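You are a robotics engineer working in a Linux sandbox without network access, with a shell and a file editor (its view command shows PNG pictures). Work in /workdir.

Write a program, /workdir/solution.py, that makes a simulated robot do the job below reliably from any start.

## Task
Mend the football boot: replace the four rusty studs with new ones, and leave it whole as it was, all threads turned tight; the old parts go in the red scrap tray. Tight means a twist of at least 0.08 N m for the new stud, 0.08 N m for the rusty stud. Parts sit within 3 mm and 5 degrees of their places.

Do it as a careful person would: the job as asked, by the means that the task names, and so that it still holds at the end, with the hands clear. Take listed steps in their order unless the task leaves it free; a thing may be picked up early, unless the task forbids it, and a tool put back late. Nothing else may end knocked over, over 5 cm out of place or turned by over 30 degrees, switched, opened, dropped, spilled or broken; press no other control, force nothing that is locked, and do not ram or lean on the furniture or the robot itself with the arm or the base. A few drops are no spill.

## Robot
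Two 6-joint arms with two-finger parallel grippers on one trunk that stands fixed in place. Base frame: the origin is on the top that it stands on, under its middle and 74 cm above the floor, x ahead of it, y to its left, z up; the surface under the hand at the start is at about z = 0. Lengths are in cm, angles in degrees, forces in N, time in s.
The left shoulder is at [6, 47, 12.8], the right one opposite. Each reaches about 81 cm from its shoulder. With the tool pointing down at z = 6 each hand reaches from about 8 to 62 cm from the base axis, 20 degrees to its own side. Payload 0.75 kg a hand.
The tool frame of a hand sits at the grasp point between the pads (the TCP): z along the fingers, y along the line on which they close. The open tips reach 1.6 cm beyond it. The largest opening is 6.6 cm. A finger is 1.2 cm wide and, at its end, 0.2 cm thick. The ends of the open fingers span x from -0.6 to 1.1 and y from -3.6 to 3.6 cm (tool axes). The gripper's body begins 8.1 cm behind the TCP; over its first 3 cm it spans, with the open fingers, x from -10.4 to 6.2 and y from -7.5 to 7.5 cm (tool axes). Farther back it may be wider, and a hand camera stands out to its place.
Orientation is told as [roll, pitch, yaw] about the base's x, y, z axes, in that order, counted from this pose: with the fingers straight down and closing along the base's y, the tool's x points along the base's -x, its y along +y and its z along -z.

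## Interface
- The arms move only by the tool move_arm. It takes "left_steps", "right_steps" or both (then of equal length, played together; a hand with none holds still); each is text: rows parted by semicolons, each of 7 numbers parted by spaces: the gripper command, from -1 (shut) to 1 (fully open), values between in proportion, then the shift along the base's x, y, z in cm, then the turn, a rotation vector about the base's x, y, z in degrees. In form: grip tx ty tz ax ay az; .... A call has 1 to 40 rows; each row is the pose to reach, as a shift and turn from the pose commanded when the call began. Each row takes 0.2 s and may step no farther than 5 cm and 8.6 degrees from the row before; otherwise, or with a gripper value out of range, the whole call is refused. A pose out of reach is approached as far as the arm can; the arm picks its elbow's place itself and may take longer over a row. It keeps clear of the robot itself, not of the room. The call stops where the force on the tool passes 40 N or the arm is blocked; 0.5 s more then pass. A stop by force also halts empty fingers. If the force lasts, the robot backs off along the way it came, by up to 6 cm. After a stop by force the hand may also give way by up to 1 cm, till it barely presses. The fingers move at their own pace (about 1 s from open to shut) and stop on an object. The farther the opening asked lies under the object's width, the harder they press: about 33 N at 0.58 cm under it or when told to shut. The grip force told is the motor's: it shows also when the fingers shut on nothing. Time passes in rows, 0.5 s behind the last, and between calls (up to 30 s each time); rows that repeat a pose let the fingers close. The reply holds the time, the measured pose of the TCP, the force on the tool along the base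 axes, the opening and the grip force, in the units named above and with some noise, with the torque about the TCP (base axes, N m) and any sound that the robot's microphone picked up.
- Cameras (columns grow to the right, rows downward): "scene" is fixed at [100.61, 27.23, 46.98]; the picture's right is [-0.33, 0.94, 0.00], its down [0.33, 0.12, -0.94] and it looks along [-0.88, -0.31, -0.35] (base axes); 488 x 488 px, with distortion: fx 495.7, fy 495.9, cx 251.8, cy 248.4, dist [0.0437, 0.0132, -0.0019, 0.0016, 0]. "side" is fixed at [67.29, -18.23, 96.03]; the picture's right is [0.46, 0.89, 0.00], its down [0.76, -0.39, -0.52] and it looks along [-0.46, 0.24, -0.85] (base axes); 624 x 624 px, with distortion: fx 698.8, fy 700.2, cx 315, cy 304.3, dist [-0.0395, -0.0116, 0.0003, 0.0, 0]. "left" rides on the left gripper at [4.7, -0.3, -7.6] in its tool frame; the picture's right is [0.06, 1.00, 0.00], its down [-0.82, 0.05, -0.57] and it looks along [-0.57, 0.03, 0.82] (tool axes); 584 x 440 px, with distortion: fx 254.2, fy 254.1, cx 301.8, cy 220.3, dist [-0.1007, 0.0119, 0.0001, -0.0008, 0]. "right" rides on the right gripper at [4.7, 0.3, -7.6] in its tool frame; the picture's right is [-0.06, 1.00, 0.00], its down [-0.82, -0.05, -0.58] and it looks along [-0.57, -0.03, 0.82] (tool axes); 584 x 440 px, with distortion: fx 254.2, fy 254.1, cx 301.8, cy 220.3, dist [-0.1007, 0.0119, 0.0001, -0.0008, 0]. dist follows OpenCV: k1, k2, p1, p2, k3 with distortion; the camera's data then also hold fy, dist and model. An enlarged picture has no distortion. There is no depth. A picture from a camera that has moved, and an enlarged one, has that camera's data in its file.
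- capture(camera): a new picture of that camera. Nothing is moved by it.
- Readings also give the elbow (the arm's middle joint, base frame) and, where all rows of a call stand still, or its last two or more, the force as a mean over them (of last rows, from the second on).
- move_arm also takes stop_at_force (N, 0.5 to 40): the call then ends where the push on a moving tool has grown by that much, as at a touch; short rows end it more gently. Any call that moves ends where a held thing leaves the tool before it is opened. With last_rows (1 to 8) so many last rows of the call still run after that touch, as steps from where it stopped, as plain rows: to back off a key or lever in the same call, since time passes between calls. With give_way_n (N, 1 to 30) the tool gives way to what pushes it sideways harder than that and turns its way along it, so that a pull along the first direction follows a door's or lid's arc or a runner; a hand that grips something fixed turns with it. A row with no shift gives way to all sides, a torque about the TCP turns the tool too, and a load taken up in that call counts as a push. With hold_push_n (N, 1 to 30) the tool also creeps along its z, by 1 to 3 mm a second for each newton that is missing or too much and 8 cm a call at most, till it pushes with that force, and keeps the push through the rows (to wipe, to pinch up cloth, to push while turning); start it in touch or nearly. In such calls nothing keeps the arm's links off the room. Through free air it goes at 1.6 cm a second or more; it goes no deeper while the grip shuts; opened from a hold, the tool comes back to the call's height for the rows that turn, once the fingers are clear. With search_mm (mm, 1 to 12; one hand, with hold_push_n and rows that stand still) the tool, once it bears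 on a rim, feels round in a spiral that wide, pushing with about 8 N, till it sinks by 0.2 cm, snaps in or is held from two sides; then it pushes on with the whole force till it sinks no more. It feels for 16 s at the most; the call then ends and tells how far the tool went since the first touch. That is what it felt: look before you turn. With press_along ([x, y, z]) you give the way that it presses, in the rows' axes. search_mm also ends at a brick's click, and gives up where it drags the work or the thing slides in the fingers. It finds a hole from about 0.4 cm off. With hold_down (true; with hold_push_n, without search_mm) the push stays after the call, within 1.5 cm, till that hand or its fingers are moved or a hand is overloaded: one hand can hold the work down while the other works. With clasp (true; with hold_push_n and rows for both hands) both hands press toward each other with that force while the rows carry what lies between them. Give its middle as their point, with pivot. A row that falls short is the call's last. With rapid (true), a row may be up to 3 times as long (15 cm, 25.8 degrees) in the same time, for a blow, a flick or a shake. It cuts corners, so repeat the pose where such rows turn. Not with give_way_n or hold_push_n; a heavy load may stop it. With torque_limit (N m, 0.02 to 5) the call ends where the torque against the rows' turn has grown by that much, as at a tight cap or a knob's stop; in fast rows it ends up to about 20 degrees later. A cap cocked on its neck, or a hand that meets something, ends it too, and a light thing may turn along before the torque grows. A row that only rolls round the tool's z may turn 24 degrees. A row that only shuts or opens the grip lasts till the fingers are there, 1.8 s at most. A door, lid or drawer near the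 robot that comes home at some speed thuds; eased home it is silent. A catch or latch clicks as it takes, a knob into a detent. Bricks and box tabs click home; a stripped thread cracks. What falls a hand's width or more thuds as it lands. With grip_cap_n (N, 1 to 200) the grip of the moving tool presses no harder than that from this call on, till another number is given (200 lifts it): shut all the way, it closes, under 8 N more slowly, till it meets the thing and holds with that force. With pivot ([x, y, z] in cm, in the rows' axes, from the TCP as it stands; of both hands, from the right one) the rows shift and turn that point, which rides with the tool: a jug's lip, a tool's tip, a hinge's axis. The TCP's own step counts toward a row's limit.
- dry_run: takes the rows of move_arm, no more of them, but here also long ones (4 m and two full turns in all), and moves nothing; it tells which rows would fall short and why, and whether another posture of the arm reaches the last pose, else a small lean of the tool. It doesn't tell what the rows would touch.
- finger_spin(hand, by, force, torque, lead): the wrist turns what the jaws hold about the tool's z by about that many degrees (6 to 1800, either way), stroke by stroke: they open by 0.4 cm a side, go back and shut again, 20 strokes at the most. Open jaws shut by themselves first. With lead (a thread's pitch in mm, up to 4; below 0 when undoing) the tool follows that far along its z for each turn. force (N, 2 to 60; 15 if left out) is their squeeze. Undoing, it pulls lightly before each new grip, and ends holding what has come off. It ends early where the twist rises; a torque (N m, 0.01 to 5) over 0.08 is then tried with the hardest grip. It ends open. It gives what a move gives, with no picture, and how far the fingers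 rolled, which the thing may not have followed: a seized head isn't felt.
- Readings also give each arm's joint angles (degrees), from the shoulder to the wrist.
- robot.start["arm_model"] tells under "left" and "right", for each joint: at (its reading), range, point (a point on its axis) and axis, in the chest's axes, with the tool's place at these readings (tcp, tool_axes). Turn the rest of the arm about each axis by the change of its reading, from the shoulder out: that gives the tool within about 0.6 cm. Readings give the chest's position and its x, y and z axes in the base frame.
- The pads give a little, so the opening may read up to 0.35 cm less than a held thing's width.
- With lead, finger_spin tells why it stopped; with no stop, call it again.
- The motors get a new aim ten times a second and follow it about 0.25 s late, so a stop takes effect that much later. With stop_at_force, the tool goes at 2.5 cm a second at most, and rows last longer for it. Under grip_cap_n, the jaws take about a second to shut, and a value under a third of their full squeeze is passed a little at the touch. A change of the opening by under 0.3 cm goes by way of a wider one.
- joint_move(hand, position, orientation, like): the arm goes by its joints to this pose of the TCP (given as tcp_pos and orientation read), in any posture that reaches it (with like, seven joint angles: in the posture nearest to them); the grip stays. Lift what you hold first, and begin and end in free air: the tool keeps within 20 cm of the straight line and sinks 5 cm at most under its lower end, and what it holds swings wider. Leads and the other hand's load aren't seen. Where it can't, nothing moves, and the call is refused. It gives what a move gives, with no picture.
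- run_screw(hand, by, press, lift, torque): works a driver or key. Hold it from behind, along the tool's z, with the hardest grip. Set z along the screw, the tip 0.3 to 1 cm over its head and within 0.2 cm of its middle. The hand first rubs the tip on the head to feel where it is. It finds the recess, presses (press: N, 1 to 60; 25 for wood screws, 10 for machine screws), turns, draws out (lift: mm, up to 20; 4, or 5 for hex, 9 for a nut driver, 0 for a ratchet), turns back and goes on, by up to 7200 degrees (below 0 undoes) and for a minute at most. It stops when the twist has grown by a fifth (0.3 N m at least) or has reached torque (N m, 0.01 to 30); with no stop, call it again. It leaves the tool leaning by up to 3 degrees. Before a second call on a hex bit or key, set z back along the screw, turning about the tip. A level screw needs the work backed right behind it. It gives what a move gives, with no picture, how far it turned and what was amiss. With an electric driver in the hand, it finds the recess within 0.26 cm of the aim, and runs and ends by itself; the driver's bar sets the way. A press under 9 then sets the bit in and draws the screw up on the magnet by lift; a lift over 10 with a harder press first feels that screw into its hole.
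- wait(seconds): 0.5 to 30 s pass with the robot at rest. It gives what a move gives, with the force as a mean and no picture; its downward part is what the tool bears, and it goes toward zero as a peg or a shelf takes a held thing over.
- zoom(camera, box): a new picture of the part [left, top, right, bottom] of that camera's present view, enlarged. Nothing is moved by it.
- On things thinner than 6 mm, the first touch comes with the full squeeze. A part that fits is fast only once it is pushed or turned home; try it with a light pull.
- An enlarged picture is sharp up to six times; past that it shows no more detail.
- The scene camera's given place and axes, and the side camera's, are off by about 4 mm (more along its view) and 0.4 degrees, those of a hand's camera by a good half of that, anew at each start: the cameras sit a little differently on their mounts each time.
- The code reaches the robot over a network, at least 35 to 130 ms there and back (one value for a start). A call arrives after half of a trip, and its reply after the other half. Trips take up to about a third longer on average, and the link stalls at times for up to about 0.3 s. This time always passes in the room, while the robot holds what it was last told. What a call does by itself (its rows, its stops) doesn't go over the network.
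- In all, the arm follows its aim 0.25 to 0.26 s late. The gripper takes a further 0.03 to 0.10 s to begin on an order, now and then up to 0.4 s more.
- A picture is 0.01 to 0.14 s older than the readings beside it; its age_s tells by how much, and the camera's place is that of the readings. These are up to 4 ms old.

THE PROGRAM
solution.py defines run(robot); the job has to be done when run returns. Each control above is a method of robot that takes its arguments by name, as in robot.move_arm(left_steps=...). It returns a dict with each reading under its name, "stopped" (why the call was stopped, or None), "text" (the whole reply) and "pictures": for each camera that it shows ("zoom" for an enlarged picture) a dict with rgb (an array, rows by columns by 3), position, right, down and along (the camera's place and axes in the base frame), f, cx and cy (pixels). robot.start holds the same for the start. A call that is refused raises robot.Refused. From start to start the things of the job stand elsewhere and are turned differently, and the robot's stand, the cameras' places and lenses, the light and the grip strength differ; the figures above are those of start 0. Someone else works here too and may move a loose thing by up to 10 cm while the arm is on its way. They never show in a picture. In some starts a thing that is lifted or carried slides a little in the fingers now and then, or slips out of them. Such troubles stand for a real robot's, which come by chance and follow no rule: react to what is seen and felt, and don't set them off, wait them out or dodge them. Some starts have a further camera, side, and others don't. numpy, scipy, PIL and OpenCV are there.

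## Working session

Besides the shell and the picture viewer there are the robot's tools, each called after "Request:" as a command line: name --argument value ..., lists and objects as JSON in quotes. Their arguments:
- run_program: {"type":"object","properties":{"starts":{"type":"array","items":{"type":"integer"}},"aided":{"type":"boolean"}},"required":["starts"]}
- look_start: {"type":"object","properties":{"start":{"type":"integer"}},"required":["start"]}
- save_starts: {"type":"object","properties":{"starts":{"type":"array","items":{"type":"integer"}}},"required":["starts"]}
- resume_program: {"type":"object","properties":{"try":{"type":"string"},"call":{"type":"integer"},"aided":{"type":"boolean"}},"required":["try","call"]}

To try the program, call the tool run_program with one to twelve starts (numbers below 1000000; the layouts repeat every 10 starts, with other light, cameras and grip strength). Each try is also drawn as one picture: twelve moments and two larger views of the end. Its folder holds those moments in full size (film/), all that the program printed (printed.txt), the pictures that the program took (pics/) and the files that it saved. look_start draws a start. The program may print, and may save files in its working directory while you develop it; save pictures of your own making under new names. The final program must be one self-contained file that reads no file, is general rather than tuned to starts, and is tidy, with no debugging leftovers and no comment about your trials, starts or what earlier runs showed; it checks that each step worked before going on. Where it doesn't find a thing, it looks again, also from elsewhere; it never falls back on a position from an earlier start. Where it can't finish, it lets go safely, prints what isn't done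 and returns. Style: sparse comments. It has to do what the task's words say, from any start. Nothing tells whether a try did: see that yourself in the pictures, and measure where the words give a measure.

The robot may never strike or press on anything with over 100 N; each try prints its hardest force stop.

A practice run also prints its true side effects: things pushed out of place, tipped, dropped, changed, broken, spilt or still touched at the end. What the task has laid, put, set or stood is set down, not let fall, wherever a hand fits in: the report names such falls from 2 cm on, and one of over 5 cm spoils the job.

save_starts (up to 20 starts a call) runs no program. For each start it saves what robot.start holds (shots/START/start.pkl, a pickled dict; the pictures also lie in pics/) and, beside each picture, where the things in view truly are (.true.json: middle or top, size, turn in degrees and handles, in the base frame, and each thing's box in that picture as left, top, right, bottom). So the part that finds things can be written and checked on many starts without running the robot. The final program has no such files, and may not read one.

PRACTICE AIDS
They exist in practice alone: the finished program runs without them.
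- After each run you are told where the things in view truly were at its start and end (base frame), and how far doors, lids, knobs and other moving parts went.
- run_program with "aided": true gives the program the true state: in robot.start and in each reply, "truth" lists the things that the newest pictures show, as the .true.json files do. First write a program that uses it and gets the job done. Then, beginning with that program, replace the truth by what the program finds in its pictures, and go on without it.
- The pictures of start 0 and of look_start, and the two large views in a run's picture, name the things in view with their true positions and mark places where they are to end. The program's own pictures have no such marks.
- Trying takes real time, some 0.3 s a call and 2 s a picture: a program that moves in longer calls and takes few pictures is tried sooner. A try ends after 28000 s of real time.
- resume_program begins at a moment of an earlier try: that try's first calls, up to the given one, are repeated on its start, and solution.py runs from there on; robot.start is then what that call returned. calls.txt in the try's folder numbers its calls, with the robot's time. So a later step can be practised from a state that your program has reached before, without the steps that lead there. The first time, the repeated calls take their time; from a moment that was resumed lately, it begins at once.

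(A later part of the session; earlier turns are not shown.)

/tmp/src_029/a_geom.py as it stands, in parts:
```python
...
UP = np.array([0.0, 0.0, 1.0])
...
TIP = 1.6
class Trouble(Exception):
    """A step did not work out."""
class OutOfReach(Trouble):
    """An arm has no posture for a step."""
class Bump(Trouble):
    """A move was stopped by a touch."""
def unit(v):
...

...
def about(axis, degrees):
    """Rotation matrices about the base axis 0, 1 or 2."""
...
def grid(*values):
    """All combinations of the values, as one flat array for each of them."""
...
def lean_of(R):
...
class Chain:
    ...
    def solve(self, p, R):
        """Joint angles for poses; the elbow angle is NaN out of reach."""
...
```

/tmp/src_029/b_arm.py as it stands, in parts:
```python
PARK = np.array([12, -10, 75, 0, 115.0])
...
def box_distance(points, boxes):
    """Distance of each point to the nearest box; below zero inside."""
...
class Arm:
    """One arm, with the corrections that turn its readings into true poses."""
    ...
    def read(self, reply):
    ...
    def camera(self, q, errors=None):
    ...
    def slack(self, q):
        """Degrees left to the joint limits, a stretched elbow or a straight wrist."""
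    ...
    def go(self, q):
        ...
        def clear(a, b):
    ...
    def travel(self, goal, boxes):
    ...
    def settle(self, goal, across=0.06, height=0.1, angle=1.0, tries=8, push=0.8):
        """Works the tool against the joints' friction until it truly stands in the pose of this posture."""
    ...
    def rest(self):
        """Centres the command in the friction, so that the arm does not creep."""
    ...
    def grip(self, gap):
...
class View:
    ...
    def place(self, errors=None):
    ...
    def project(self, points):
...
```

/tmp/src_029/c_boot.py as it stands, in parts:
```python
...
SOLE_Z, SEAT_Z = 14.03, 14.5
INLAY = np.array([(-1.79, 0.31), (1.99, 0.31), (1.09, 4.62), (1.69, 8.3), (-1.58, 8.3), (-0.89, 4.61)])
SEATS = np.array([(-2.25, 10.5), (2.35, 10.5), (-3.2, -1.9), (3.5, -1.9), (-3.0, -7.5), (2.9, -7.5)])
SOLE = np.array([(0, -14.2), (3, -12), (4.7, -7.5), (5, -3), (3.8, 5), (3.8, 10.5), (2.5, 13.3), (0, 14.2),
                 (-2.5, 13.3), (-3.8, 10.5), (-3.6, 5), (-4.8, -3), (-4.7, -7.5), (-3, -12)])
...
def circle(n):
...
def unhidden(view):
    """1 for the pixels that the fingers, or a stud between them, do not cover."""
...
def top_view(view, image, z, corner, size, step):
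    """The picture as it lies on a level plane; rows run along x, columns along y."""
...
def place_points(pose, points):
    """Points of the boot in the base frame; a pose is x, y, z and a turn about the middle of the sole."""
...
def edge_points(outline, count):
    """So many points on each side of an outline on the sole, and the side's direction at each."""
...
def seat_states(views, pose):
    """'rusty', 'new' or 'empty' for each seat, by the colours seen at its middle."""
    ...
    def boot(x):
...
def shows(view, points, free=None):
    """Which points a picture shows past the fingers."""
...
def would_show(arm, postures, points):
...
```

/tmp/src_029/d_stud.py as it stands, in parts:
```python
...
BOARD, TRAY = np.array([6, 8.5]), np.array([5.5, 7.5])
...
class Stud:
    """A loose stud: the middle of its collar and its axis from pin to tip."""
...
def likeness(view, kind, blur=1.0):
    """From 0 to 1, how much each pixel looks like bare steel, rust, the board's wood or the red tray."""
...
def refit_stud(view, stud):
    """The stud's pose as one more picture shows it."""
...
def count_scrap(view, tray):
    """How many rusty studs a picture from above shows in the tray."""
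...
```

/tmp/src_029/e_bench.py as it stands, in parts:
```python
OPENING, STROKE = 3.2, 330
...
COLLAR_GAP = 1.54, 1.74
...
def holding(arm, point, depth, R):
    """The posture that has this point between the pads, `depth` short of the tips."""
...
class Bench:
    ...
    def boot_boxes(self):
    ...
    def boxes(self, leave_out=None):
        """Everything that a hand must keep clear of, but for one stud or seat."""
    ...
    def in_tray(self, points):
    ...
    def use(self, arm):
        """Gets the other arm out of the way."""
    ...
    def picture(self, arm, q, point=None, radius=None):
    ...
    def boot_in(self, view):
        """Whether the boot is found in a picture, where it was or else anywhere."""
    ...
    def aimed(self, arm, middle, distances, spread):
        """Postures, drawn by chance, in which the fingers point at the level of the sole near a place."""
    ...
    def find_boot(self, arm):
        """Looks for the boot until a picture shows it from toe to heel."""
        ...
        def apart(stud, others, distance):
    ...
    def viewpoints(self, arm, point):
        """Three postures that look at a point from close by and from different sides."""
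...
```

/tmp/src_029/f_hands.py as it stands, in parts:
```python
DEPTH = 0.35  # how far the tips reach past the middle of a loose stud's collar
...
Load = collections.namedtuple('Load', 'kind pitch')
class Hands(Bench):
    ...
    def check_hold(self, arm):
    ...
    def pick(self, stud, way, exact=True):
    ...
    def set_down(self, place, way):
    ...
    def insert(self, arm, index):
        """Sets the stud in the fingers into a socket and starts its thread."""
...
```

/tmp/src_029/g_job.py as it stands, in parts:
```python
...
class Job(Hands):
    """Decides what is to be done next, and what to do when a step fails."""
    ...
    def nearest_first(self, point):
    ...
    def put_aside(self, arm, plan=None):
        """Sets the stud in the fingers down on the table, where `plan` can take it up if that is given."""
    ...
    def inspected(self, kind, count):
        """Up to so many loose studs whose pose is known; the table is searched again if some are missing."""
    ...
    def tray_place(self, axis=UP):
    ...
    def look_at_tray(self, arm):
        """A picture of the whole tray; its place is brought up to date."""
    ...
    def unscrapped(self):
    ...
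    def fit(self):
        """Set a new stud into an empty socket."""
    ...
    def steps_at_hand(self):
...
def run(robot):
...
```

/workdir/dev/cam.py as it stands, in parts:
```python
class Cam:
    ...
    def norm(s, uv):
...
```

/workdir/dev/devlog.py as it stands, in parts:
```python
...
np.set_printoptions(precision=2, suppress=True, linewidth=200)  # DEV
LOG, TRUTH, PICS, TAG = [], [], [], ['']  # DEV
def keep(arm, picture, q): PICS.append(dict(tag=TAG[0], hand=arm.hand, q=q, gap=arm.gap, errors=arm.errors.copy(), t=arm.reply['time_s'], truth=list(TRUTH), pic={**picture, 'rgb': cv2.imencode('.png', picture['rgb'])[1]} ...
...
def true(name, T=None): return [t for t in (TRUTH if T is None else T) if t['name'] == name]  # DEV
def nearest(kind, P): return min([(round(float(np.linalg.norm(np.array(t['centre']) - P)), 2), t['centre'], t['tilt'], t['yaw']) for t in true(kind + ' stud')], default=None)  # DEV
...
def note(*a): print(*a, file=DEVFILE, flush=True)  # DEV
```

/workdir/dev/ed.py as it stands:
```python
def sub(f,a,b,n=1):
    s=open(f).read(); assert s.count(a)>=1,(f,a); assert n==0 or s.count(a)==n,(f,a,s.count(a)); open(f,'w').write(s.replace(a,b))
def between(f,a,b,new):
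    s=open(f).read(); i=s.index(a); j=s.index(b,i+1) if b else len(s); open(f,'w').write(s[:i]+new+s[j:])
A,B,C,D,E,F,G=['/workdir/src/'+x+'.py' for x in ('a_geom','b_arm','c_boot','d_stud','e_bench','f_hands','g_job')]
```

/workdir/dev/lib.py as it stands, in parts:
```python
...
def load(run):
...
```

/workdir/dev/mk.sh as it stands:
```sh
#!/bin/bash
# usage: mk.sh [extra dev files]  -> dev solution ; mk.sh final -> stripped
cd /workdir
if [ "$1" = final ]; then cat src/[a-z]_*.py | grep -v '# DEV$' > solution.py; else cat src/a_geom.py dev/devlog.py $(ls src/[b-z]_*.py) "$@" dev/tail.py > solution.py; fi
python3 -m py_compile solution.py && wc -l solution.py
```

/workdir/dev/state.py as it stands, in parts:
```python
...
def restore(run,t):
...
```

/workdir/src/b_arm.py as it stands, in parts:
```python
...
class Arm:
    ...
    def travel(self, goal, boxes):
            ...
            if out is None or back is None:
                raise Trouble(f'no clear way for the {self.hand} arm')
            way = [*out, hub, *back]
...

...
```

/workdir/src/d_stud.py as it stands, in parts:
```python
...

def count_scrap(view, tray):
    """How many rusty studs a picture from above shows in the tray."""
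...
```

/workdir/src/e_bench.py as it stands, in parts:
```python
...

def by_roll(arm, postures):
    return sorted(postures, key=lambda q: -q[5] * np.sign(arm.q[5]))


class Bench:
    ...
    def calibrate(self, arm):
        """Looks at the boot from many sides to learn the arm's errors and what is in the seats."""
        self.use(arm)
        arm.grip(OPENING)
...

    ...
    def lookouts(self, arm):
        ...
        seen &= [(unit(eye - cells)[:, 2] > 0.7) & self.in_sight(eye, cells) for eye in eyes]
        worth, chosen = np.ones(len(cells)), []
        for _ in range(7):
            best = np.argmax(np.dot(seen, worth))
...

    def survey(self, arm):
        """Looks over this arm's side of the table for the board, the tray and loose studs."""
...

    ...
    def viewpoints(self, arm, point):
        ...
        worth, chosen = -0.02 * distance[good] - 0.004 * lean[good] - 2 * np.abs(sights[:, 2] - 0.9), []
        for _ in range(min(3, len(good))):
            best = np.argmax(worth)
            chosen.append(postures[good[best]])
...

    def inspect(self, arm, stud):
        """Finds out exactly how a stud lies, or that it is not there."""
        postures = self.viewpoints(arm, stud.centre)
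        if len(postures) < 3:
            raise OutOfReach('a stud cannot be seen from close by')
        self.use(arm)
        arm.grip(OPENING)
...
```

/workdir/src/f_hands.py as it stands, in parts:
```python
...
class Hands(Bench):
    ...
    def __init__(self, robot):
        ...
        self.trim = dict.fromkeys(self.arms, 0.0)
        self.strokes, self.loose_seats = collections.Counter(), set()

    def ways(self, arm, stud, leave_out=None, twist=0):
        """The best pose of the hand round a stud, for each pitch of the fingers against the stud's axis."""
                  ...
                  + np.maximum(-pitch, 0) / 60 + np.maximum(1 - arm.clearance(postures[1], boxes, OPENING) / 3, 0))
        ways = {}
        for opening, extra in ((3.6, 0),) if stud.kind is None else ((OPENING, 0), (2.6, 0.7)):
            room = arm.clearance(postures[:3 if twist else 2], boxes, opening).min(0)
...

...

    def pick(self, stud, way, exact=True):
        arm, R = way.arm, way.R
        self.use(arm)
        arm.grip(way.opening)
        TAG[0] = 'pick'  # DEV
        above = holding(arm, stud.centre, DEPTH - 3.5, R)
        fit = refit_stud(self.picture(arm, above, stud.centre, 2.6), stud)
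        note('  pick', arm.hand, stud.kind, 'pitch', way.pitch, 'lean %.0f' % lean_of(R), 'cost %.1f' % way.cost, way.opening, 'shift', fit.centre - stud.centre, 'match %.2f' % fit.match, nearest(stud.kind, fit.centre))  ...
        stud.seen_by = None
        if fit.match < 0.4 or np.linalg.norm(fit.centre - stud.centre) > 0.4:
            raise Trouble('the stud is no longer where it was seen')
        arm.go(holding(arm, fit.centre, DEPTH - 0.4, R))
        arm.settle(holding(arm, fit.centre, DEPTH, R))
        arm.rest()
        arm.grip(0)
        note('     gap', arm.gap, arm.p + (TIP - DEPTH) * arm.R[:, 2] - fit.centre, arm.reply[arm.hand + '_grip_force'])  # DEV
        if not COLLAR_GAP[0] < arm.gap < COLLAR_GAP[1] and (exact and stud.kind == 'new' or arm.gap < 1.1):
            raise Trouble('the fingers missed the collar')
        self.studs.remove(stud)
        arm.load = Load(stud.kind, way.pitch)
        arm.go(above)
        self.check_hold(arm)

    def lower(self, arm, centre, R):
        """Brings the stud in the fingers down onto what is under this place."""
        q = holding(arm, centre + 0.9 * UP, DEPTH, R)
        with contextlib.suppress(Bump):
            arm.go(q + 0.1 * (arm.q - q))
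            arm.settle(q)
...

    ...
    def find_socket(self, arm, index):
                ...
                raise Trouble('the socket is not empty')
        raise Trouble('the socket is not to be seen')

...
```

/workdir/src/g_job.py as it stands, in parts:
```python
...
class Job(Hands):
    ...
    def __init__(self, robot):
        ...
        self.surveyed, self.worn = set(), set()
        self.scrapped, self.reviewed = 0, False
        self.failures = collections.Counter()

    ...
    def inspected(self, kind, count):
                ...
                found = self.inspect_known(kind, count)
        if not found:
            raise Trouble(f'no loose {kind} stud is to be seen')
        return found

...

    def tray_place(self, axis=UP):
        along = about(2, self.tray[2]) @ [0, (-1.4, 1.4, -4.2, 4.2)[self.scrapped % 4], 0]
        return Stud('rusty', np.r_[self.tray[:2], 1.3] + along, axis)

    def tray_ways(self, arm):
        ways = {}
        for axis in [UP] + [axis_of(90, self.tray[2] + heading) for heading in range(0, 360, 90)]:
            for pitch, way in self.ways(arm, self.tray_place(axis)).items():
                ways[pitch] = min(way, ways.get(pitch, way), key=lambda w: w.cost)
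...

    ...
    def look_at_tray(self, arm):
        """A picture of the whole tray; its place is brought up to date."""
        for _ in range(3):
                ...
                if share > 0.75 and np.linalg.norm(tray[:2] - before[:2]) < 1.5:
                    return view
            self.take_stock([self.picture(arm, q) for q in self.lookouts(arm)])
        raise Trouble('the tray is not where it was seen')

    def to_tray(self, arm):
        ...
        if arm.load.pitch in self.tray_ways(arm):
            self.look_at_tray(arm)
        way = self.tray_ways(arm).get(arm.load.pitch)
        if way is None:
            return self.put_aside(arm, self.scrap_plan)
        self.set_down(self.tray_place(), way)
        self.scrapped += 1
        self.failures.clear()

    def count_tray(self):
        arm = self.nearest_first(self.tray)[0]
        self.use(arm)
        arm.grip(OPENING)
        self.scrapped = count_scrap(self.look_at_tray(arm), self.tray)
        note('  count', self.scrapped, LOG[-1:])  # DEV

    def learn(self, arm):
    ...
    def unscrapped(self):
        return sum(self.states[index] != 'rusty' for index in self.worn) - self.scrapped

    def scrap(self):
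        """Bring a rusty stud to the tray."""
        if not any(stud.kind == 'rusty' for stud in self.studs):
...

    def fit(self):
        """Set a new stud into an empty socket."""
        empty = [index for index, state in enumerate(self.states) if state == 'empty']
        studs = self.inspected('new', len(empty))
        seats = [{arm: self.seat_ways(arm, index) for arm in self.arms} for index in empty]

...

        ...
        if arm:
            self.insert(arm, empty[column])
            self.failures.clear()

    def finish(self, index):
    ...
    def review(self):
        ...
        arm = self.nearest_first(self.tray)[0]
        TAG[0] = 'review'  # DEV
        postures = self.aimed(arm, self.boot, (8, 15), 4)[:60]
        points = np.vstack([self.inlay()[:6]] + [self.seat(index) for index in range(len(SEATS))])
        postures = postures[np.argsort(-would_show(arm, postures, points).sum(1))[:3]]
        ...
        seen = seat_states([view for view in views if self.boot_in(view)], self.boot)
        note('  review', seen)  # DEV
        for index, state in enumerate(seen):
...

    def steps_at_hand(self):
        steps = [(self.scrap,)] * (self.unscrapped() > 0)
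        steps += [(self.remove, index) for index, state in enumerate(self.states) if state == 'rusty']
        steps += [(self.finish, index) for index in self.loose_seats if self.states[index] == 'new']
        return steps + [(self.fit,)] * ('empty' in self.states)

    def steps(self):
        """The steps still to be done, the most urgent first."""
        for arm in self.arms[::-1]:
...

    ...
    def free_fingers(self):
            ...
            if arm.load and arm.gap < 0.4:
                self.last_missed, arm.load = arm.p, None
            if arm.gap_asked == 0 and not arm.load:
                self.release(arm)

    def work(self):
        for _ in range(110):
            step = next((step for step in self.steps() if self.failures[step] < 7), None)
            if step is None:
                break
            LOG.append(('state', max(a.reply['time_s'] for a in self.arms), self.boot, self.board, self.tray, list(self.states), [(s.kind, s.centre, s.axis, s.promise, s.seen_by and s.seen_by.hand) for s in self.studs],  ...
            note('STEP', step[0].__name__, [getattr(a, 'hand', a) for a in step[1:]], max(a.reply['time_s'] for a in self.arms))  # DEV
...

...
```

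View /workdir/v/m.png

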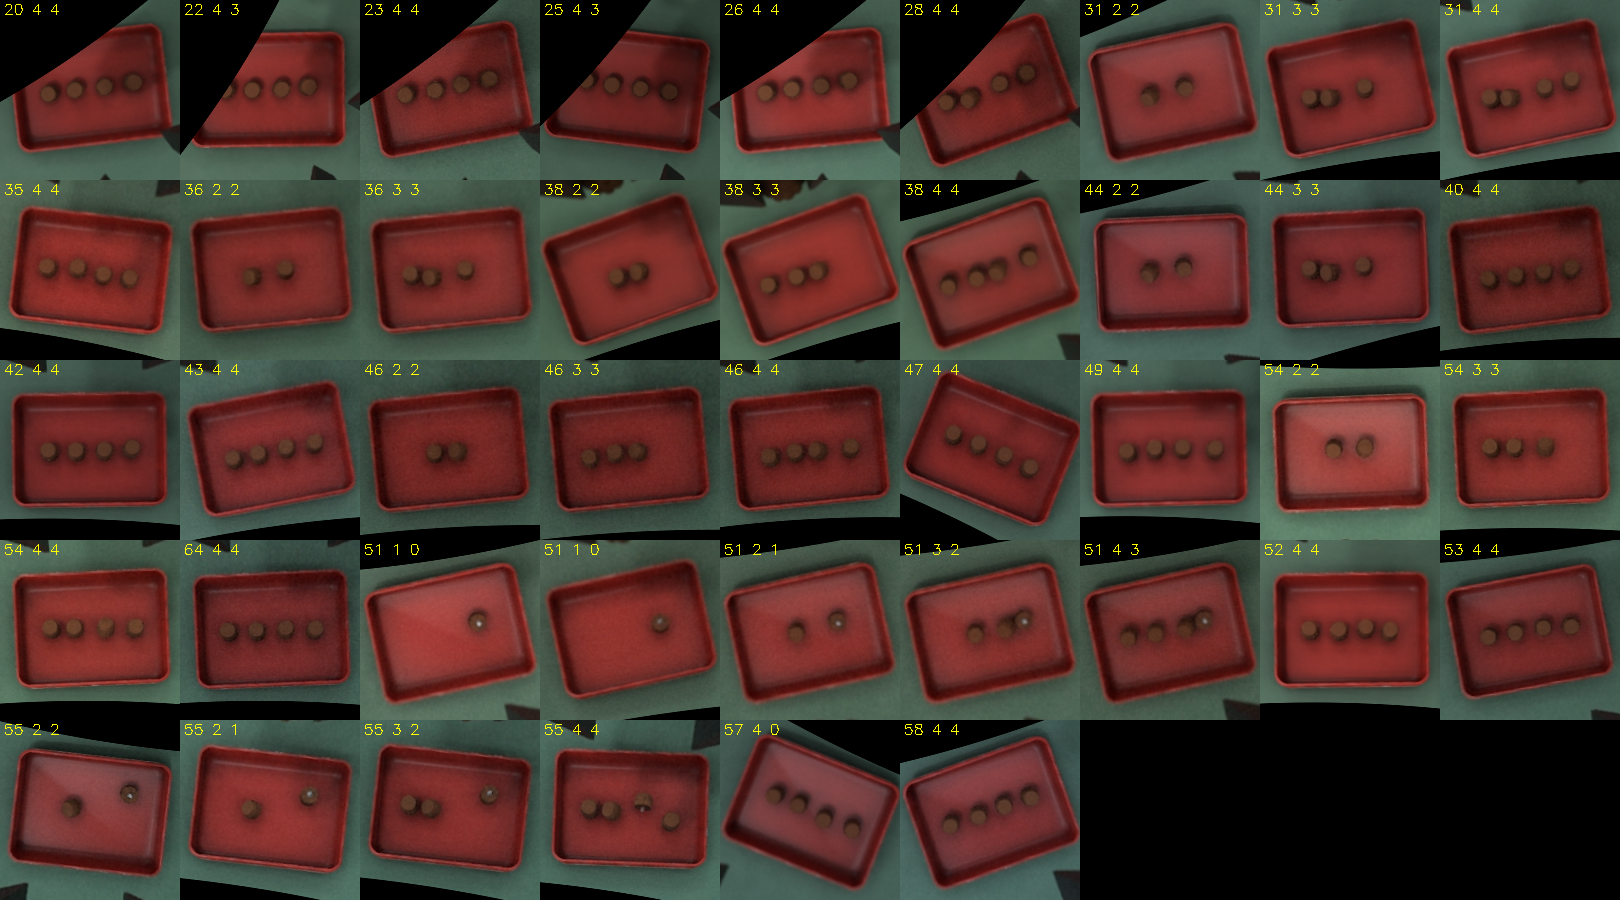

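```bash
cd /workdir && cat > dev/t29.py <<'EOF'
exec(open('dev/lib.py').read())
C=pickle.load(open('v/count.pkl','rb'))
def disc(radius):
    return cv2.getStructuringElement(cv2.MORPH_ELLIPSE, (2 * int(radius) + 1,) * 2)
def peaks(score, least, apart):
    """The cells where a map is highest, at least so many cells apart."""
    found, cells = [], np.indices(score.shape).transpose(1, 2, 0)
    while score.max() > least:
        found.append((np.array(np.unravel_index(score.argmax(), score.shape)), score.max()))
        score = np.where(np.linalg.norm(cells - found[-1][0], axis=-1) < apart, least, score)
    return found
def spot_scrap(view, tray, mode):
    step, reach = 0.1, 10
    maps = np.dstack([view.rgb / view.arm.white + 0.02, unhidden(view)]).astype(np.float32)
    r, g, b, free = np.moveaxis(cv2.GaussianBlur(top_view(view, maps, 1.5, tray[:2] - reach, (2 * reach,) * 2, step),(0,0),1), -1, 0)+1e-4
    cells = np.stack(np.meshgrid(*[np.arange(len(r)) * step - reach] * 2, indexing='ij'), -1)
    floor = (np.abs(cells @ about(2, tray[2])[:2, :2]) < TRAY - 0.5).all(-1) & (free > 0.99)
    f = {0: np.log(g/b), 1: np.log(g/r), 2: np.log(g/b)+0.3*np.log(g/r), 3: np.log(g/b)+0.6*np.log(g/r)}[mode]
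    f = (f - np.median(f[floor])) * floor
    k = disc(7).astype(np.float32)
    score = cv2.filter2D(f.astype(np.float32), -1, k / k.sum())
    return [(tray[:2] - reach + c * step, s) for c, s in peaks(score, 0.02, 14)], score
for mode in range(4):
    T=[];Fa=[]
    for v in C:
        P,_=spot_scrap(v,v.tray,mode); used=set()
        for c,t in v.studs:
            c=np.array(c[:2])+v.off
            if not shows(v,np.r_[c,1.5]+1.2*circle(8)).all(): 
                used|={i for i,(p,s) in enumerate(P) if np.linalg.norm(p-c)<1.5}; continue
            m=[(s,i) for i,(p,s) in enumerate(P) if np.linalg.norm(p-c)<0.95 and i not in used]
            T.append((round(max(m)[0],3) if m else 0,v.run[4:],t)); used|={max(m)[1]} if m else set()
        Fa+=[(round(s,3),v.run[4:],round(min([np.linalg.norm(p-c[:2]-v.off) for c,_ in v.studs]+[99]),1)) for i,(p,s) in enumerate(P) if i not in used]
    print(mode,'true min',[tuple(map(str,t)) for t in sorted(T)[:6]],'median',np.median([t[0] for t in T]),'\n   false max',[tuple(map(str,t)) for t in sorted(Fa)[::-1][:6]])
EOF
python3 dev/t29.py
```

```text
0 true min [('0.16', 'start55', '180'), ('0.164', 'start51', '180'), ('0.178', 'start51', '180'), ('0.179', 'start55', '180'), ('0.185', 'start51', '180'), ('0.188', 'start51', '180')] median 0.267 
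   false max [('0.151', 'start27', '1.0'), ('0.125', 'start27', '1.1'), ('0.1', 'start27', '1.1'), ('0.095', 'start40', '5.0'), ('0.09', 'start51', '1.4'), ('0.09', 'start27', '2.6')]
1 true min [('0.133', 'start57', '0'), ('0.137', 'start57', '0'), ('0.138', 'start57', '0'), ('0.14', 'start57', '0'), ('0.189', 'start57', '0'), ('0.189', 'start57', '0')] median 0.4625 
   false max [('0.285', 'start39', '99'), ('0.279', 'start27', '4.3'), ('0.268', 'start49', '99'), ('0.266', 'start58', '99'), ('0.265', 'start42', '99'), ('0.264', 'start25', '4.4')]
2 true min [('0.305', 'start51', '180'), ('0.305', 'start51', '180'), ('0.307', 'start51', '180'), ('0.311', 'start51', '180'), ('0.312', 'start51', '180'), ('0.314', 'start55', '180')] median 0.401 
   false max [('0.195', 'start27', '1.2'), ('0.167', 'start27', '1.2'), ('0.124', 'start51', '0.9'), ('0.121', 'start27', '1.3'), ('0.111', 'start40', '1.3'), ('0.105', 'start23', '1.3')]
3 true min [('0.377', 'start57', '0'), ('0.38', 'start57', '0'), ('0.382', 'start57', '0'), ('0.383', 'start57', '0'), ('0.406', 'start57', '0'), ('0.411', 'start57', '0')] median 0.542 
   false max [('0.266', 'start27', '1.3'), ('0.204', 'start27', '1.4'), ('0.154', 'start40', '1.3'), ('0.148', 'start51', '1.4'), ('0.143', 'start38', '1.4'), ('0.142', 'start31', '1.3')]
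```

```bash
cd /workdir && cat > /tmp/e1.py <<'EOF'
exec(open('dev/ed.py').read())
between(D,'def count_scrap',None,'''def disc(radius):
    return cv2.getStructuringElement(cv2.MORPH_ELLIPSE, (2 * radius + 1,) * 2)


def disc_mean(image, radius):
    return cv2.filter2D(image.astype(np.float32), -1, disc(radius) / disc(radius).sum())


def peaks(score, least, apart):
    """The cells where a map is highest, so many cells apart."""
    cells, found = np.dstack(np.indices(score.shape)), []
    while score.max() > least:
        found.append(np.array(np.unravel_index(score.argmax(), score.shape)))
        LOG.append(('peak', round(float(score.max()), 2)))  # DEV
        score = score * (np.linalg.norm(cells - found[-1], axis=-1) > apart)
    return found


def spot_scrap(view, tray):
    """Where a picture from above shows rusty studs in the tray; they are yellower than its floor."""
    step, reach = 0.1, 10
    maps = np.dstack([view.rgb / view.arm.white + 0.02, unhidden(view)]).astype(np.float32)
    top = cv2.GaussianBlur(top_view(view, maps, 1.5, tray[:2] - reach, (2 * reach,) * 2, step), (0, 0), 1)
    r, g, b, free = np.moveaxis(top + 1e-4, -1, 0)
    cells = np.dstack(np.indices(r.shape)) * step - reach
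    floor = (np.abs(cells @ about(2, tray[2])[:2, :2]) < TRAY - 0.5).all(-1) & (free > 0.99)
    yellow = np.log(g / b) + 0.3 * np.log(g / r)
    score = disc_mean((yellow - np.median(yellow[floor])) * floor, 7)
    return [tray[:2] - reach + cell * step for cell in peaks(score, 0.22, 14)]


def plain_sole(view, states):
    """1 for the pixels in which only the even white or blue of the sole is to be expected."""
    def pixels(points):
        return np.int32(view.project(place_points(view.boot, points)).clip(-2e4, 2e4))

    mask = np.zeros((view.height, view.width), np.uint8)
    cv2.fillPoly(mask, [pixels(np.c_[SOLE * [1, 0.97], np.full(len(SOLE), SOLE_Z)])], 1)
    cv2.polylines(mask, [pixels(np.c_[INLAY, np.full(len(INLAY), SOLE_Z)])], True, 0)
    for seat, state in zip(SEATS, states):
        rings = [(1.1, -0.45), (1, 0)] + [(0.86, 0.8), (0.55, 1.7)] * (state != 'empty')
        solid = np.vstack([np.r_[seat, SEAT_Z + height] + radius * circle(12) for radius, height in rings])
        cv2.fillConvexPoly(mask, cv2.convexHull(pixels(solid)), 0)
    return cv2.erode(mask, disc(3)) * unhidden(view)


def spot_fallen(views, states):
    """Studs that lie loose on the sole, told by their edges or their rust."""
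    step, reach, z = 0.1, 16, SOLE_Z + 0.9
    corner, total = views[0].boot[:2] - reach, 0
    for view in views:
        shade = np.log(cv2.GaussianBlur(view.rgb.astype(np.float32), (0, 0), 0.8) / view.white + 0.15)
        edges = np.clip(cv2.morphologyEx(shade, cv2.MORPH_GRADIENT, disc(1)).max(-1) / 0.1 - 1, 0, 1)
        plain, rust = plain_sole(view, states), likeness(view, 'rusty')
        odd = cv2.morphologyEx(np.maximum(edges, rust) * plain, cv2.MORPH_CLOSE, disc(3))
        maps = (np.dstack([odd, rust, np.ones_like(odd)]) * plain[..., None]).astype(np.float32)
        total = total + top_view(view, maps, z, corner, (2 * reach,) * 2, step)
    odd, rust, seen = np.moveaxis(disc_mean(total, 9), -1, 0)
    SCORE[:] = [odd / (seen + 0.6), corner]  # DEV
    return [Stud('rusty' if (rust / odd.clip(1e-6))[tuple(cell)] > 0.4 else 'new', np.r_[corner + cell * step, z])
            for cell in peaks(odd / (seen + 0.6), 0.35, 17)]
''')
sub('dev/devlog.py',"LOG, TRUTH, PICS, TAG = [], [], [], ['']","LOG, TRUTH, PICS, TAG, SCORE = [], [], [], [''], []")
sub(B,"raise Trouble(f'no clear way","raise OutOfReach(f'no clear way")
sub(E,'''def by_roll(arm, postures):
''','''def covering(postures, seen, count):
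    """So many of the postures, chosen to show all places often between them."""
    worth, chosen = np.ones(seen.shape[1]), []
    for _ in range(count):
        best = np.argmax(np.dot(seen, worth))
        chosen.append(postures[best])
        worth[seen[best]] *= 0.3
        seen[best] = False
    return chosen


def by_roll(arm, postures):
''')
between(E,"        worth, chosen = np.ones(len(cells)), []\n","    def survey",'''        return by_roll(arm, covering(postures, seen, 7))

    def sole_views(self, arm):
        """Pictures that show the whole sole from above."""
        self.use(arm)
        arm.grip(OPENING)
        postures = self.aimed(arm, self.boot, (6, 14), 5)[:100]
        cells = place_points(self.boot, np.vstack([edge_points(outline, 2)[0] for outline in (SOLE, INLAY)]))
        seen = would_show(arm, postures, cells) & [unit(arm.camera(q)[0] - cells)[:, 2] > 0.72 for q in postures]
        views = [self.picture(arm, q) for q in by_roll(arm, covering(postures, seen, 6))]
        views = [view for view in views if self.boot_in(view)]
        if len(views) < 3:
            self.find_boot(arm)
            raise Trouble('the sole is seen too seldom')
        return views

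''')
between(E,"        for _ in range(min(3, len(good))):\n","    def inspect",'''        for _ in range(min(12, len(good))):
            best = np.argmax(worth)
            q, alike = postures[good[best]], np.maximum(0.65 - np.linalg.norm(sights - sights[best], axis=1), 0)
            if arm.way(np.r_[PARK, q[5]], q, self.boxes()) is None:
                worth = worth - 2 * (np.abs(postures[good, :3] - q[:3]).max(1) < 6)
                continue
            chosen.append(q)
            worth = worth - 2 * alike
            if len(chosen) == 3:
                return by_roll(arm, chosen)
        raise OutOfReach('a stud cannot be seen from close by')

''')
sub(E,'''        if len(postures) < 3:
            raise OutOfReach('a stud cannot be seen from close by')
        self.use(arm)''','''        self.use(arm)''')

sub(F,'''        self.strokes, self.loose_seats = collections.Counter(), set()
''','''        self.strokes, self.loose_seats = collections.Counter(), set()
        self.setbacks, self.sole_in_doubt = 0, False
''')
sub(F,'''        ways = {}
        for opening, extra''','''        # A step that keeps failing is tried in other ways.
        effort += 0.8 * max(self.setbacks - 1, 0) * np.random.default_rng(self.setbacks).random(len(effort))
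        ways = {}
        for opening, extra''')
between(F,"    def pick(self","    def lower",'''    def pick(self, stud, way, exact=True):
        """Takes a stud from the table, after a last look at where it lies."""
        self.use(way.arm)
        way.arm.grip(way.opening)
        TAG[0] = 'pick'  # DEV
        view = self.picture(way.arm, holding(way.arm, stud.centre, DEPTH - 3.5, way.R), stud.centre, 2.6)
        fit, stud.seen_by = refit_stud(view, stud), None
        note('  pick', way.arm.hand, stud.kind, 'pitch', way.pitch, 'lean %.0f' % lean_of(way.R), 'cost %.1f' % way.cost, way.opening, 'shift', fit.centre - stud.centre, 'match %.2f' % fit.match, nearest(stud.kind, fit.centre))  # DEV
        if fit.match < 0.4 or np.linalg.norm(fit.centre - stud.centre) > 0.4:
            raise Trouble('the stud is no longer where it was seen')
        stud.centre = fit.centre
        self.grasp(stud, way, exact)

    def grasp(self, stud, way, exact):
        arm = way.arm
        arm.go(holding(arm, stud.centre, DEPTH - 0.4, way.R))
        arm.settle(holding(arm, stud.centre, DEPTH, way.R))
        arm.rest()
        arm.grip(0)
        note('     gap', arm.gap, arm.p + (TIP - DEPTH) * arm.R[:, 2] - stud.centre, arm.reply[arm.hand + '_grip_force'])  # DEV
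        if not COLLAR_GAP[0] < arm.gap < COLLAR_GAP[1] and (exact and stud.kind == 'new' or arm.gap < 1.1):
            raise Trouble('the fingers missed the collar')
        self.studs = [other for other in self.studs if other is not stud]
        arm.load = Load(stud.kind, way.pitch)
        arm.go(holding(arm, stud.centre, DEPTH - 3.5, way.R))
        self.check_hold(arm)

''')
sub(F,'''        raise Trouble('the socket is not to be seen')''','''        self.sole_in_doubt = True
        raise Trouble('the socket is not to be seen')''')

sub(G,"        self.scrapped, self.reviewed = 0, False\n","        self.in_scrap, self.reviewed = [], False\n")
sub(G,'''        if not found:
            raise Trouble(f'no loose''','''        if not found:
            self.sole_in_doubt = True
            raise Trouble(f'no loose''')
between(G,"    def tray_place","    def tray_ways",'''    def tray_place(self, axis=UP):
        """A free place on the floor of the tray."""
        across, along = grid((0, -2.3, 2.3), (-1.4, 1.4, -4.2, 4.2))
        places = np.r_[self.tray[:2], 1.3] + np.c_[across, along, 0 * along] @ about(2, self.tray[2]).T
        room = [min([2.3] + [np.linalg.norm(place[:2] - other) for other in self.in_scrap]) for place in places]
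        return Stud('rusty', places[np.argmax(room)], axis)

''')
sub(G,'''        """A picture of the whole tray; its place is brought up to date."""''','''        """Brings the place of the tray, and of the studs in it, up to date."""''')
sub(G,'''                    return view
            self.take_stock''','''                    self.in_scrap = spot_scrap(view, tray)
                    note('  count', len(self.in_scrap), LOG[-len(self.in_scrap):] if self.in_scrap else '', sum(self.in_tray(np.array(t['centre'])) for t in true('rusty stud')))  # DEV
                    return
            self.take_stock''')
sub(G,'''        self.set_down(self.tray_place(), way)
        self.scrapped += 1
        self.failures.clear()
''','''        place = self.tray_place()
        self.set_down(place, way)
        self.in_scrap.append(place.centre[:2])
''')
sub(G,'''        self.scrapped = count_scrap(self.look_at_tray(arm), self.tray)
        note('  count', self.scrapped, LOG[-1:])  # DEV
''','''        self.look_at_tray(arm)
''')
sub(G,"for index in self.worn) - self.scrapped","for index in self.worn) - len(self.in_scrap)")
sub(G,'''    def scrap(self):
''','''    def clear_sole(self):
        """Take a fallen stud off the sole."""
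        TAG[0] = 'sole'  # DEV
        fallen = spot_fallen(self.sole_views(self.nearest_first(self.last_missed)[0]), self.states)
        note('  fallen', [(s.kind, s.centre, nearest(s.kind, s.centre)) for s in fallen], LOG[-len(fallen):] if fallen else '', [(t['name'], t['centre']) for t in TRUTH if t['name'].endswith(' stud') and t['centre'][2] > 13 and min(np.linalg.norm(self.seat(i)[:2] - t['centre'][:2]) for i in range(6)) > 1.2])  # DEV
        if not fallen:
            self.sole_in_doubt = False
            return
        stud = fallen[self.setbacks % len(fallen)]
        ways = [way for arm in self.arms for way in self.ways(arm, Stud(None, stud.centre)).values() if way.pitch > -25]
        if not ways:
            raise Trouble('it lies where the fingers cannot take it')
        way = min(ways, key=lambda way: way.cost)
        self.use(way.arm)
        way.arm.grip(way.opening)
        way.arm.travel(holding(way.arm, stud.centre, DEPTH - 3.5, way.R), self.boxes())
        self.grasp(stud, way, exact=False)
        self.put_aside(way.arm)

    def scrap(self, _):
''')
sub(G,"    def fit(self):\n","    def fit(self, count):\n")
sub(G,"self.inspected('new', len(empty))","self.inspected('new', count)")
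sub(G,'''            self.insert(arm, empty[column])
            self.failures.clear()
''','''            self.insert(arm, empty[column])
''')
between(G,"        arm = self.nearest_first(self.tray)[0]\n        TAG[0] = 'review'","        note('  review'",'''        TAG[0] = 'review'  # DEV
        seen = seat_states(self.sole_views(self.nearest_first(self.tray)[0]), self.boot)
''')
between(G,"    def steps_at_hand","    def steps(self)",'''    def steps_at_hand(self):
        rusty, empty = self.unscrapped(), self.states.count('empty')
        steps = [(self.clear_sole,)] * self.sole_in_doubt + [(self.scrap, rusty)] * (rusty > 0)
        steps += [(self.remove, index) for index, state in enumerate(self.states) if state == 'rusty']
        steps += [(self.finish, index) for index in self.loose_seats if self.states[index] == 'new']
        return steps + [(self.fit, empty)] * (empty > 0)

''')
sub(G,"                self.last_missed, arm.load = arm.p, None\n","                self.last_missed, self.sole_in_doubt, arm.load = arm.p, True, None\n")
sub(G,'''            step = next((step for step in self.steps() if self.failures[step] < 7), None)
            if step is None:
                break
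''','''            step = min(self.steps(), key=lambda step: self.failures[step] // 4, default=None)
            if step is None or self.failures[step] == 8:
                break
            self.setbacks = self.failures[step]
''')
EOF
python3 /tmp/e1.py && cat > dev/x_sole.py <<'EOF'


_send = Arm.send
DROPS = dict(n=0, rng=None, last=-99)
def send_with_drops(self, q):
    if DROPS['rng'] is None:
        DROPS['rng'] = np.random.default_rng(int(self.robot.start['pictures']['scene']['rgb'].sum()))
    rng = DROPS['rng']
    job = JOB[0]
    if self.load and self.gap > 0.4 and self.gap_asked == 0 and DROPS['n'] < 4 and self.p[2] > 17 and not job.sole_in_doubt and rng.random() < 0.4 \
            and box_distance(self.p - (self.p[2] - 14) * UP, job.boot_boxes()) < 1:
        aim = place_points(job.boot, np.array([rng.uniform(-3.5, 3.5), rng.uniform(-12, 12), rng.uniform(19.5, 22)]))
        goal = self.solve(aim, self.R)
        if self.slack(goal) > -5 and abs(goal[5] - self.q[5]) < 90:
            _send(self, goal)
        DROPS['n'] += 1
        note('DROP', self.hand, self.load, self.p.round(1), self.reply['time_s'])
        self.grip(3.0)
        self.grip(0)
        raise Bump('test drop')
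    _send(self, q)
Arm.send = send_with_drops
JOB = []
_init = Job.__init__
def init(self, robot):
    _init(self, robot)
    JOB.append(self)
Job.__init__ = init
EOF
cat dev/tail.py; dev/mk.sh dev/x_sole.py; cat > /tmp/t.py <<'EOF'
exec(open('dev/state.py').read())
J=restore('029_start55',218); 
for s in J.studs:
    if s.kind=='rusty':
        for a in J.arms:
            t=time.time()
            try: print(s.centre,a.hand,np.round(J.viewpoints(a,s.centre)),time.time()-t)
            except Trouble as e: print(e,time.time()-t)
print(J.tray_place().centre, J.steps_at_hand())
EOF
python3 /tmp/t.py
```

```text
_run = run
def run(robot):
    try:
        _run(robot)
    finally:
        dump(robot)
1809 solution.py
[10.49  7.02  0.9 ] left [[ 70.  13. 107.  23.  59. -11.]
 [ 80.   4. 120.   7.  39.  96.]
 [ 70.  13. 107.  23.  59. 169.]] 0.6886296272277832
[10.49  7.02  0.9 ] right [[ 77.  33.  68.  15.  73. -26.]
 [ 77.  33.  68.  15.  73.  34.]
 [ 77.  33.  68.  15.  73. 154.]] 0.6749606132507324
[ 34.7  -30.49   1.3 ] [(<bound method Job.remove of <__main__.Job object at 0x7f961994b0e0>>, 2), (<bound method Job.remove of <__main__.Job object at 0x7f961994b0e0>>, 3), (<bound method Job.remove of <__main__.Job object at 0x7f961994b0e0>>, 5), (<bound method Job.fit of <__main__.Job object at 0x7f961994b0e0>>, 1)]
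```

Request:
run_program --starts '[67,68,69,71]' --aided true

```text
start 67: the program ran to its end; ended at 1755 s after 1413 calls; force stops 0; side effects: none; picture: runs/031_start67/film.png
truly, at the start (base frame, cm): new stud middle [42.9, 35.4, 1.1], turned 155.0 degrees; new stud middle [34.4, 9.8, 15.1], turned -90.0 degrees; new stud middle [35.2, 41.8, 1.1], turned -53.0 degrees; new stud middle [40.5, 16.9, 1.1], turned 142.0 degrees; new stud middle [29.0, -8.2, 15.1], turned -90.0 degrees; new stud middle [45.4, 8.7, 1.1], turned 70.0 degrees; rusty stud middle [29.8, 9.8, 14.9], turned -90.0 degrees; rusty stud middle [28.8, -2.6, 14.9], turned -90.0 degrees; rusty stud middle [35.5, -2.6, 14.9], turned -90.0 degrees; rusty stud middle [34.9, -8.2, 14.9], turned -90.0 degrees; scrap top [32.0, -33.3, 0.4], turned -112.0 degrees; football boot middle [32.0, -0.7, 7.3], turned -90.0 degrees; stud board middle [31.0, 27.8, 0.9], turned -90.0 degrees; red scrap tray middle [32.0, -33.3, 1.2], turned -112.0 degrees
truly, at the end (base frame, cm): new stud middle [35.3, -8.0, 15.1], turned 73.0 degrees; new stud middle [34.4, 9.9, 15.1], turned -89.0 degrees; new stud middle [29.1, -2.6, 15.1], turned 146.0 degrees; new stud middle [35.8, -2.4, 15.1], turned 135.0 degrees; new stud middle [29.4, -8.2, 15.1], turned -89.0 degrees; new stud middle [29.8, 9.8, 15.1], turned -98.0 degrees; rusty stud middle [31.4, -34.5, 1.3], turned -138.0 degrees; rusty stud middle [32.6, -31.9, 1.3], turned 75.0 degrees; rusty stud middle [30.4, -36.8, 1.3], turned 163.0 degrees; rusty stud middle [33.6, -29.1, 1.3], turned -168.0 degrees; scrap top [32.2, -33.2, 0.4], turned -112.0 degrees; red scrap tray middle [32.2, -33.2, 1.2], turned -112.0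 degrees; stud board middle [31.0, 27.8, 0.9], turned -90.0 degrees
Unscrew a rusty stud. Not yet: test drop.
Unscrew a rusty stud. Not yet: test drop.
Bring a rusty stud to the tray. Not yet: no loose rusty stud is to be seen.
Bring a rusty stud to the tray. Not yet: no loose rusty stud is to be seen.
Bring a rusty stud to the tray. Not yet: no loose rusty stud is to be seen.
Unscrew a rusty stud. Not yet: test drop.
Set a new stud into an empty socket. Not yet: test drop.
The boot is mended.

start 68: the program ran to its end; ended at 1826 s after 1545 calls; force stops 0; side effects: none; picture: runs/031_start68/film.png
truly, at the start (base frame, cm): new stud middle [44.5, 25.3, 1.1], turned 13.0 degrees; new stud middle [34.4, 9.8, 15.1], turned -90.0 degrees; new stud middle [39.7, 34.8, 1.1], turned 142.0 degrees; new stud middle [40.6, 28.6, 0.9], turned 97.0 degrees; new stud middle [29.0, -8.2, 15.1], turned -90.0 degrees; new stud middle [39.1, 23.1, 0.9], turned -85.0 degrees; rusty stud middle [29.8, 9.8, 14.9], turned -90.0 degrees; rusty stud middle [28.8, -2.6, 14.9], turned -90.0 degrees; rusty stud middle [35.5, -2.6, 14.9], turned -90.0 degrees; rusty stud middle [34.9, -8.2, 14.9], turned -90.0 degrees; scrap top [35.0, -28.3, 0.4], turned -70.0 degrees; football boot middle [32.0, -0.7, 7.3], turned -90.0 degrees; stud board middle [31.0, 27.8, 0.9], turned -90.0 degrees; red scrap tray middle [35.0, -28.3, 1.2], turned -70.0 degrees
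truly, at the end (base frame, cm): new stud middle [34.6, -8.2, 15.1], turned -152.0 degrees; new stud middle [34.3, 9.8, 15.1], turned -91.0 degrees; new stud middle [28.6, -2.5, 15.1], turned -11.0 degrees; new stud middle [35.3, -2.6, 15.1], turned 87.0 degrees; new stud middle [28.7, -8.1, 15.1], turned -91.0 degrees; new stud middle [29.7, 9.9, 15.1], turned 178.0 degrees; rusty stud middle [36.2, -29.9, 1.2], turned -123.0 degrees; rusty stud middle [33.8, -24.4, 1.3], turned -9.0 degrees; rusty stud middle [34.8, -26.9, 1.3], turned -61.0 degrees; rusty stud middle [36.6, -32.3, 1.2], turned 33.0 degrees; scrap top [35.2, -28.4, 0.4], turned -70.0 degrees; red scrap tray middle [35.2, -28.4, 1.2], turned -70.0 degrees; stud board middle [31.0, 27.8, 0.9], turned -90.0 degrees
Unscrew a rusty stud. Not yet: test drop.
Take a fallen stud off the sole. Not yet: the fingers missed the collar.
Unscrew a rusty stud. Not yet: test drop.
Bring a rusty stud to the tray. Not yet: no loose rusty stud is to be seen.
Bring a rusty stud to the tray. Not yet: no loose rusty stud is to be seen.
Bring a rusty stud to the tray. Not yet: no loose rusty stud is to be seen.
Bring a rusty stud to the tray. Not yet: no loose rusty stud is to be seen.
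Unscrew a rusty stud. Not yet: test drop.
Set a new stud into an empty socket. Not yet: test drop.
The boot is mended.

start 69: the program ran to its end; ended at 1432 s after 1118 calls; force stops 0; side effects: none; picture: runs/031_start69/film.png
truly, at the start (base frame, cm): new stud middle [41.8, 13.3, 1.1], turned -18.0 degrees; new stud middle [34.3, 9.8, 15.1], turned -90.0 degrees; new stud middle [40.2, 36.8, 1.1], turned -66.0 degrees; new stud middle [42.7, 24.6, 1.1], turned 176.0 degrees; new stud middle [29.0, -8.2, 15.1], turned -90.0 degrees; new stud middle [20.2, 24.5, 1.1], turned -167.0 degrees; rusty stud middle [29.7, 9.8, 14.9], turned -90.0 degrees; rusty stud middle [28.8, -2.6, 14.9], turned -90.0 degrees; rusty stud middle [35.5, -2.6, 14.9], turned -90.0 degrees; rusty stud middle [34.9, -8.2, 14.9], turned -90.0 degrees; scrap top [36.2, -24.4, 0.4], turned -89.0 degrees; football boot middle [32.0, -0.7, 7.3], turned -90.0 degrees; red scrap tray middle [36.2, -24.4, 1.2], turned -89.0 degrees; stud board middle [31.0, 27.8, 0.9], turned -90.0 degrees
truly, at the end (base frame, cm): new stud middle [34.8, -7.9, 15.1], turned -20.0 degrees; new stud middle [34.3, 10.1, 15.1], turned -90.0 degrees; new stud middle [29.7, 10.1, 15.1], turned 172.0 degrees; new stud middle [35.4, -2.3, 15.1], turned -162.0 degrees; new stud middle [28.9, -7.9, 15.1], turned -90.0 degrees; new stud middle [28.7, -2.3, 15.1], turned 85.0 degrees; rusty stud middle [36.2, -20.1, 1.3], turned -1.0 degrees; rusty stud middle [36.5, -25.6, 1.3], turned -49.0 degrees; rusty stud middle [36.4, -22.8, 1.3], turned -152.0 degrees; rusty stud middle [36.6, -28.3, 1.3], turned -17.0 degrees; scrap top [36.5, -24.2, 0.4], turned -89.0 degrees; stud board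 middle [31.0, 27.8, 0.9], turned -90.0 degrees; red scrap tray middle [36.5, -24.2, 1.2], turned -89.0 degrees
Unscrew a rusty stud. Not yet: test drop.
Take a fallen stud off the sole. Not yet: the fingers missed the collar.
Take a fallen stud off the sole. Not yet: the stud has slipped out of the fingers.
Take a fallen stud off the sole. Not yet: the stud has slipped out of the fingers.
Bring a rusty stud to the tray. Not yet: no loose rusty stud is to be seen.
Take a fallen stud off the sole. Not yet: the fingers missed the collar.
Bring a rusty stud to the tray. Not yet: a stud cannot be seen from close by.
Bring a rusty stud to the tray. Not yet: the stud is no longer where it was seen.
Bring a rusty stud to the tray. Not yet: a stud cannot be seen from close by.
The boot is mended.

start 71: the program ran to its end; ended at 2084 s after 1780 calls; force stops 0; side effects: none; picture: runs/031_start71/film.png
truly, at the start (base frame, cm): new stud middle [49.1, 12.7, 1.1], turned 155.0 degrees; new stud middle [39.4, 14.8, 15.1], turned -90.0 degrees; new stud middle [46.8, 36.3, 1.1], turned -33.0 degrees; new stud middle [49.7, 19.1, 1.1], turned 111.0 degrees; new stud middle [34.0, -3.2, 15.1], turned -90.0 degrees; new stud middle [41.9, 32.5, 2.0], turned -160.0 degrees; rusty stud middle [34.8, 14.8, 14.9], turned -90.0 degrees; rusty stud middle [33.8, 2.4, 14.9], turned -90.0 degrees; rusty stud middle [40.5, 2.4, 14.9], turned -90.0 degrees; rusty stud middle [39.9, -3.2, 14.9], turned -90.0 degrees; scrap top [40.2, -26.4, 0.4], turned -78.0 degrees; football boot middle [37.0, 4.3, 7.3], turned -90.0 degrees; stud board middle [36.0, 32.8, 0.9], turned -90.0 degrees; red scrap tray middle [40.2, -26.4, 1.2], turned -78.0 degrees
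truly, at the end (base frame, cm): new stud middle [39.9, -3.2, 15.1], turned 109.0 degrees; new stud middle [39.4, 14.8, 15.1], turned -90.0 degrees; new stud middle [33.8, 2.4, 15.1], turned 175.0 degrees; new stud middle [40.5, 2.4, 15.1], turned 125.0 degrees; new stud middle [34.0, -3.2, 15.1], turned -90.0 degrees; new stud middle [34.8, 14.8, 15.1], turned 61.0 degrees; rusty stud middle [17.7, 12.1, 0.9], turned 179.0 degrees; rusty stud middle [40.6, -28.0, 1.3], turned -108.0 degrees; rusty stud middle [40.0, -25.3, 1.3], turned 162.0 degrees; rusty stud middle [41.4, -30.9, 1.3], turned 0.0 degrees; scrap top [40.4, -26.6, 0.4], turned -78.0 degrees; stud board middle [36.0, 32.8, 0.9], turned -90.0 degrees; red scrap tray middle [40.4, -26.6, 1.2], turned -78.0 degrees
Unscrew a rusty stud. Not yet: test drop.
Bring a rusty stud to the tray. Not yet: no loose rusty stud is to be seen.
Bring a rusty stud to the tray. Not yet: no loose rusty stud is to be seen.
Bring a rusty stud to the tray. Not yet: no loose rusty stud is to be seen.
Bring a rusty stud to the tray. Not yet: no loose rusty stud is to be seen.
Unscrew a rusty stud. Not yet: test drop.
Bring a rusty stud to the tray. Not yet: no loose rusty stud is to be seen.
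Unscrew a rusty stud. Not yet: test drop.
Set down the stud in the fingers. Not yet: test drop.
Bring a rusty stud to the tray. Not yet: no loose rusty stud is to be seen.
Bring a rusty stud to the tray. Not yet: no loose rusty stud is to be seen.
Bring a rusty stud to the tray. Not yet: no loose rusty stud is to be seen.
Take a fallen stud off the sole. Not yet: the fingers missed the collar.
Bring a rusty stud to the tray. Not yet: no loose rusty stud is to be seen.
Not done: Bring a rusty stud to the tray.
```

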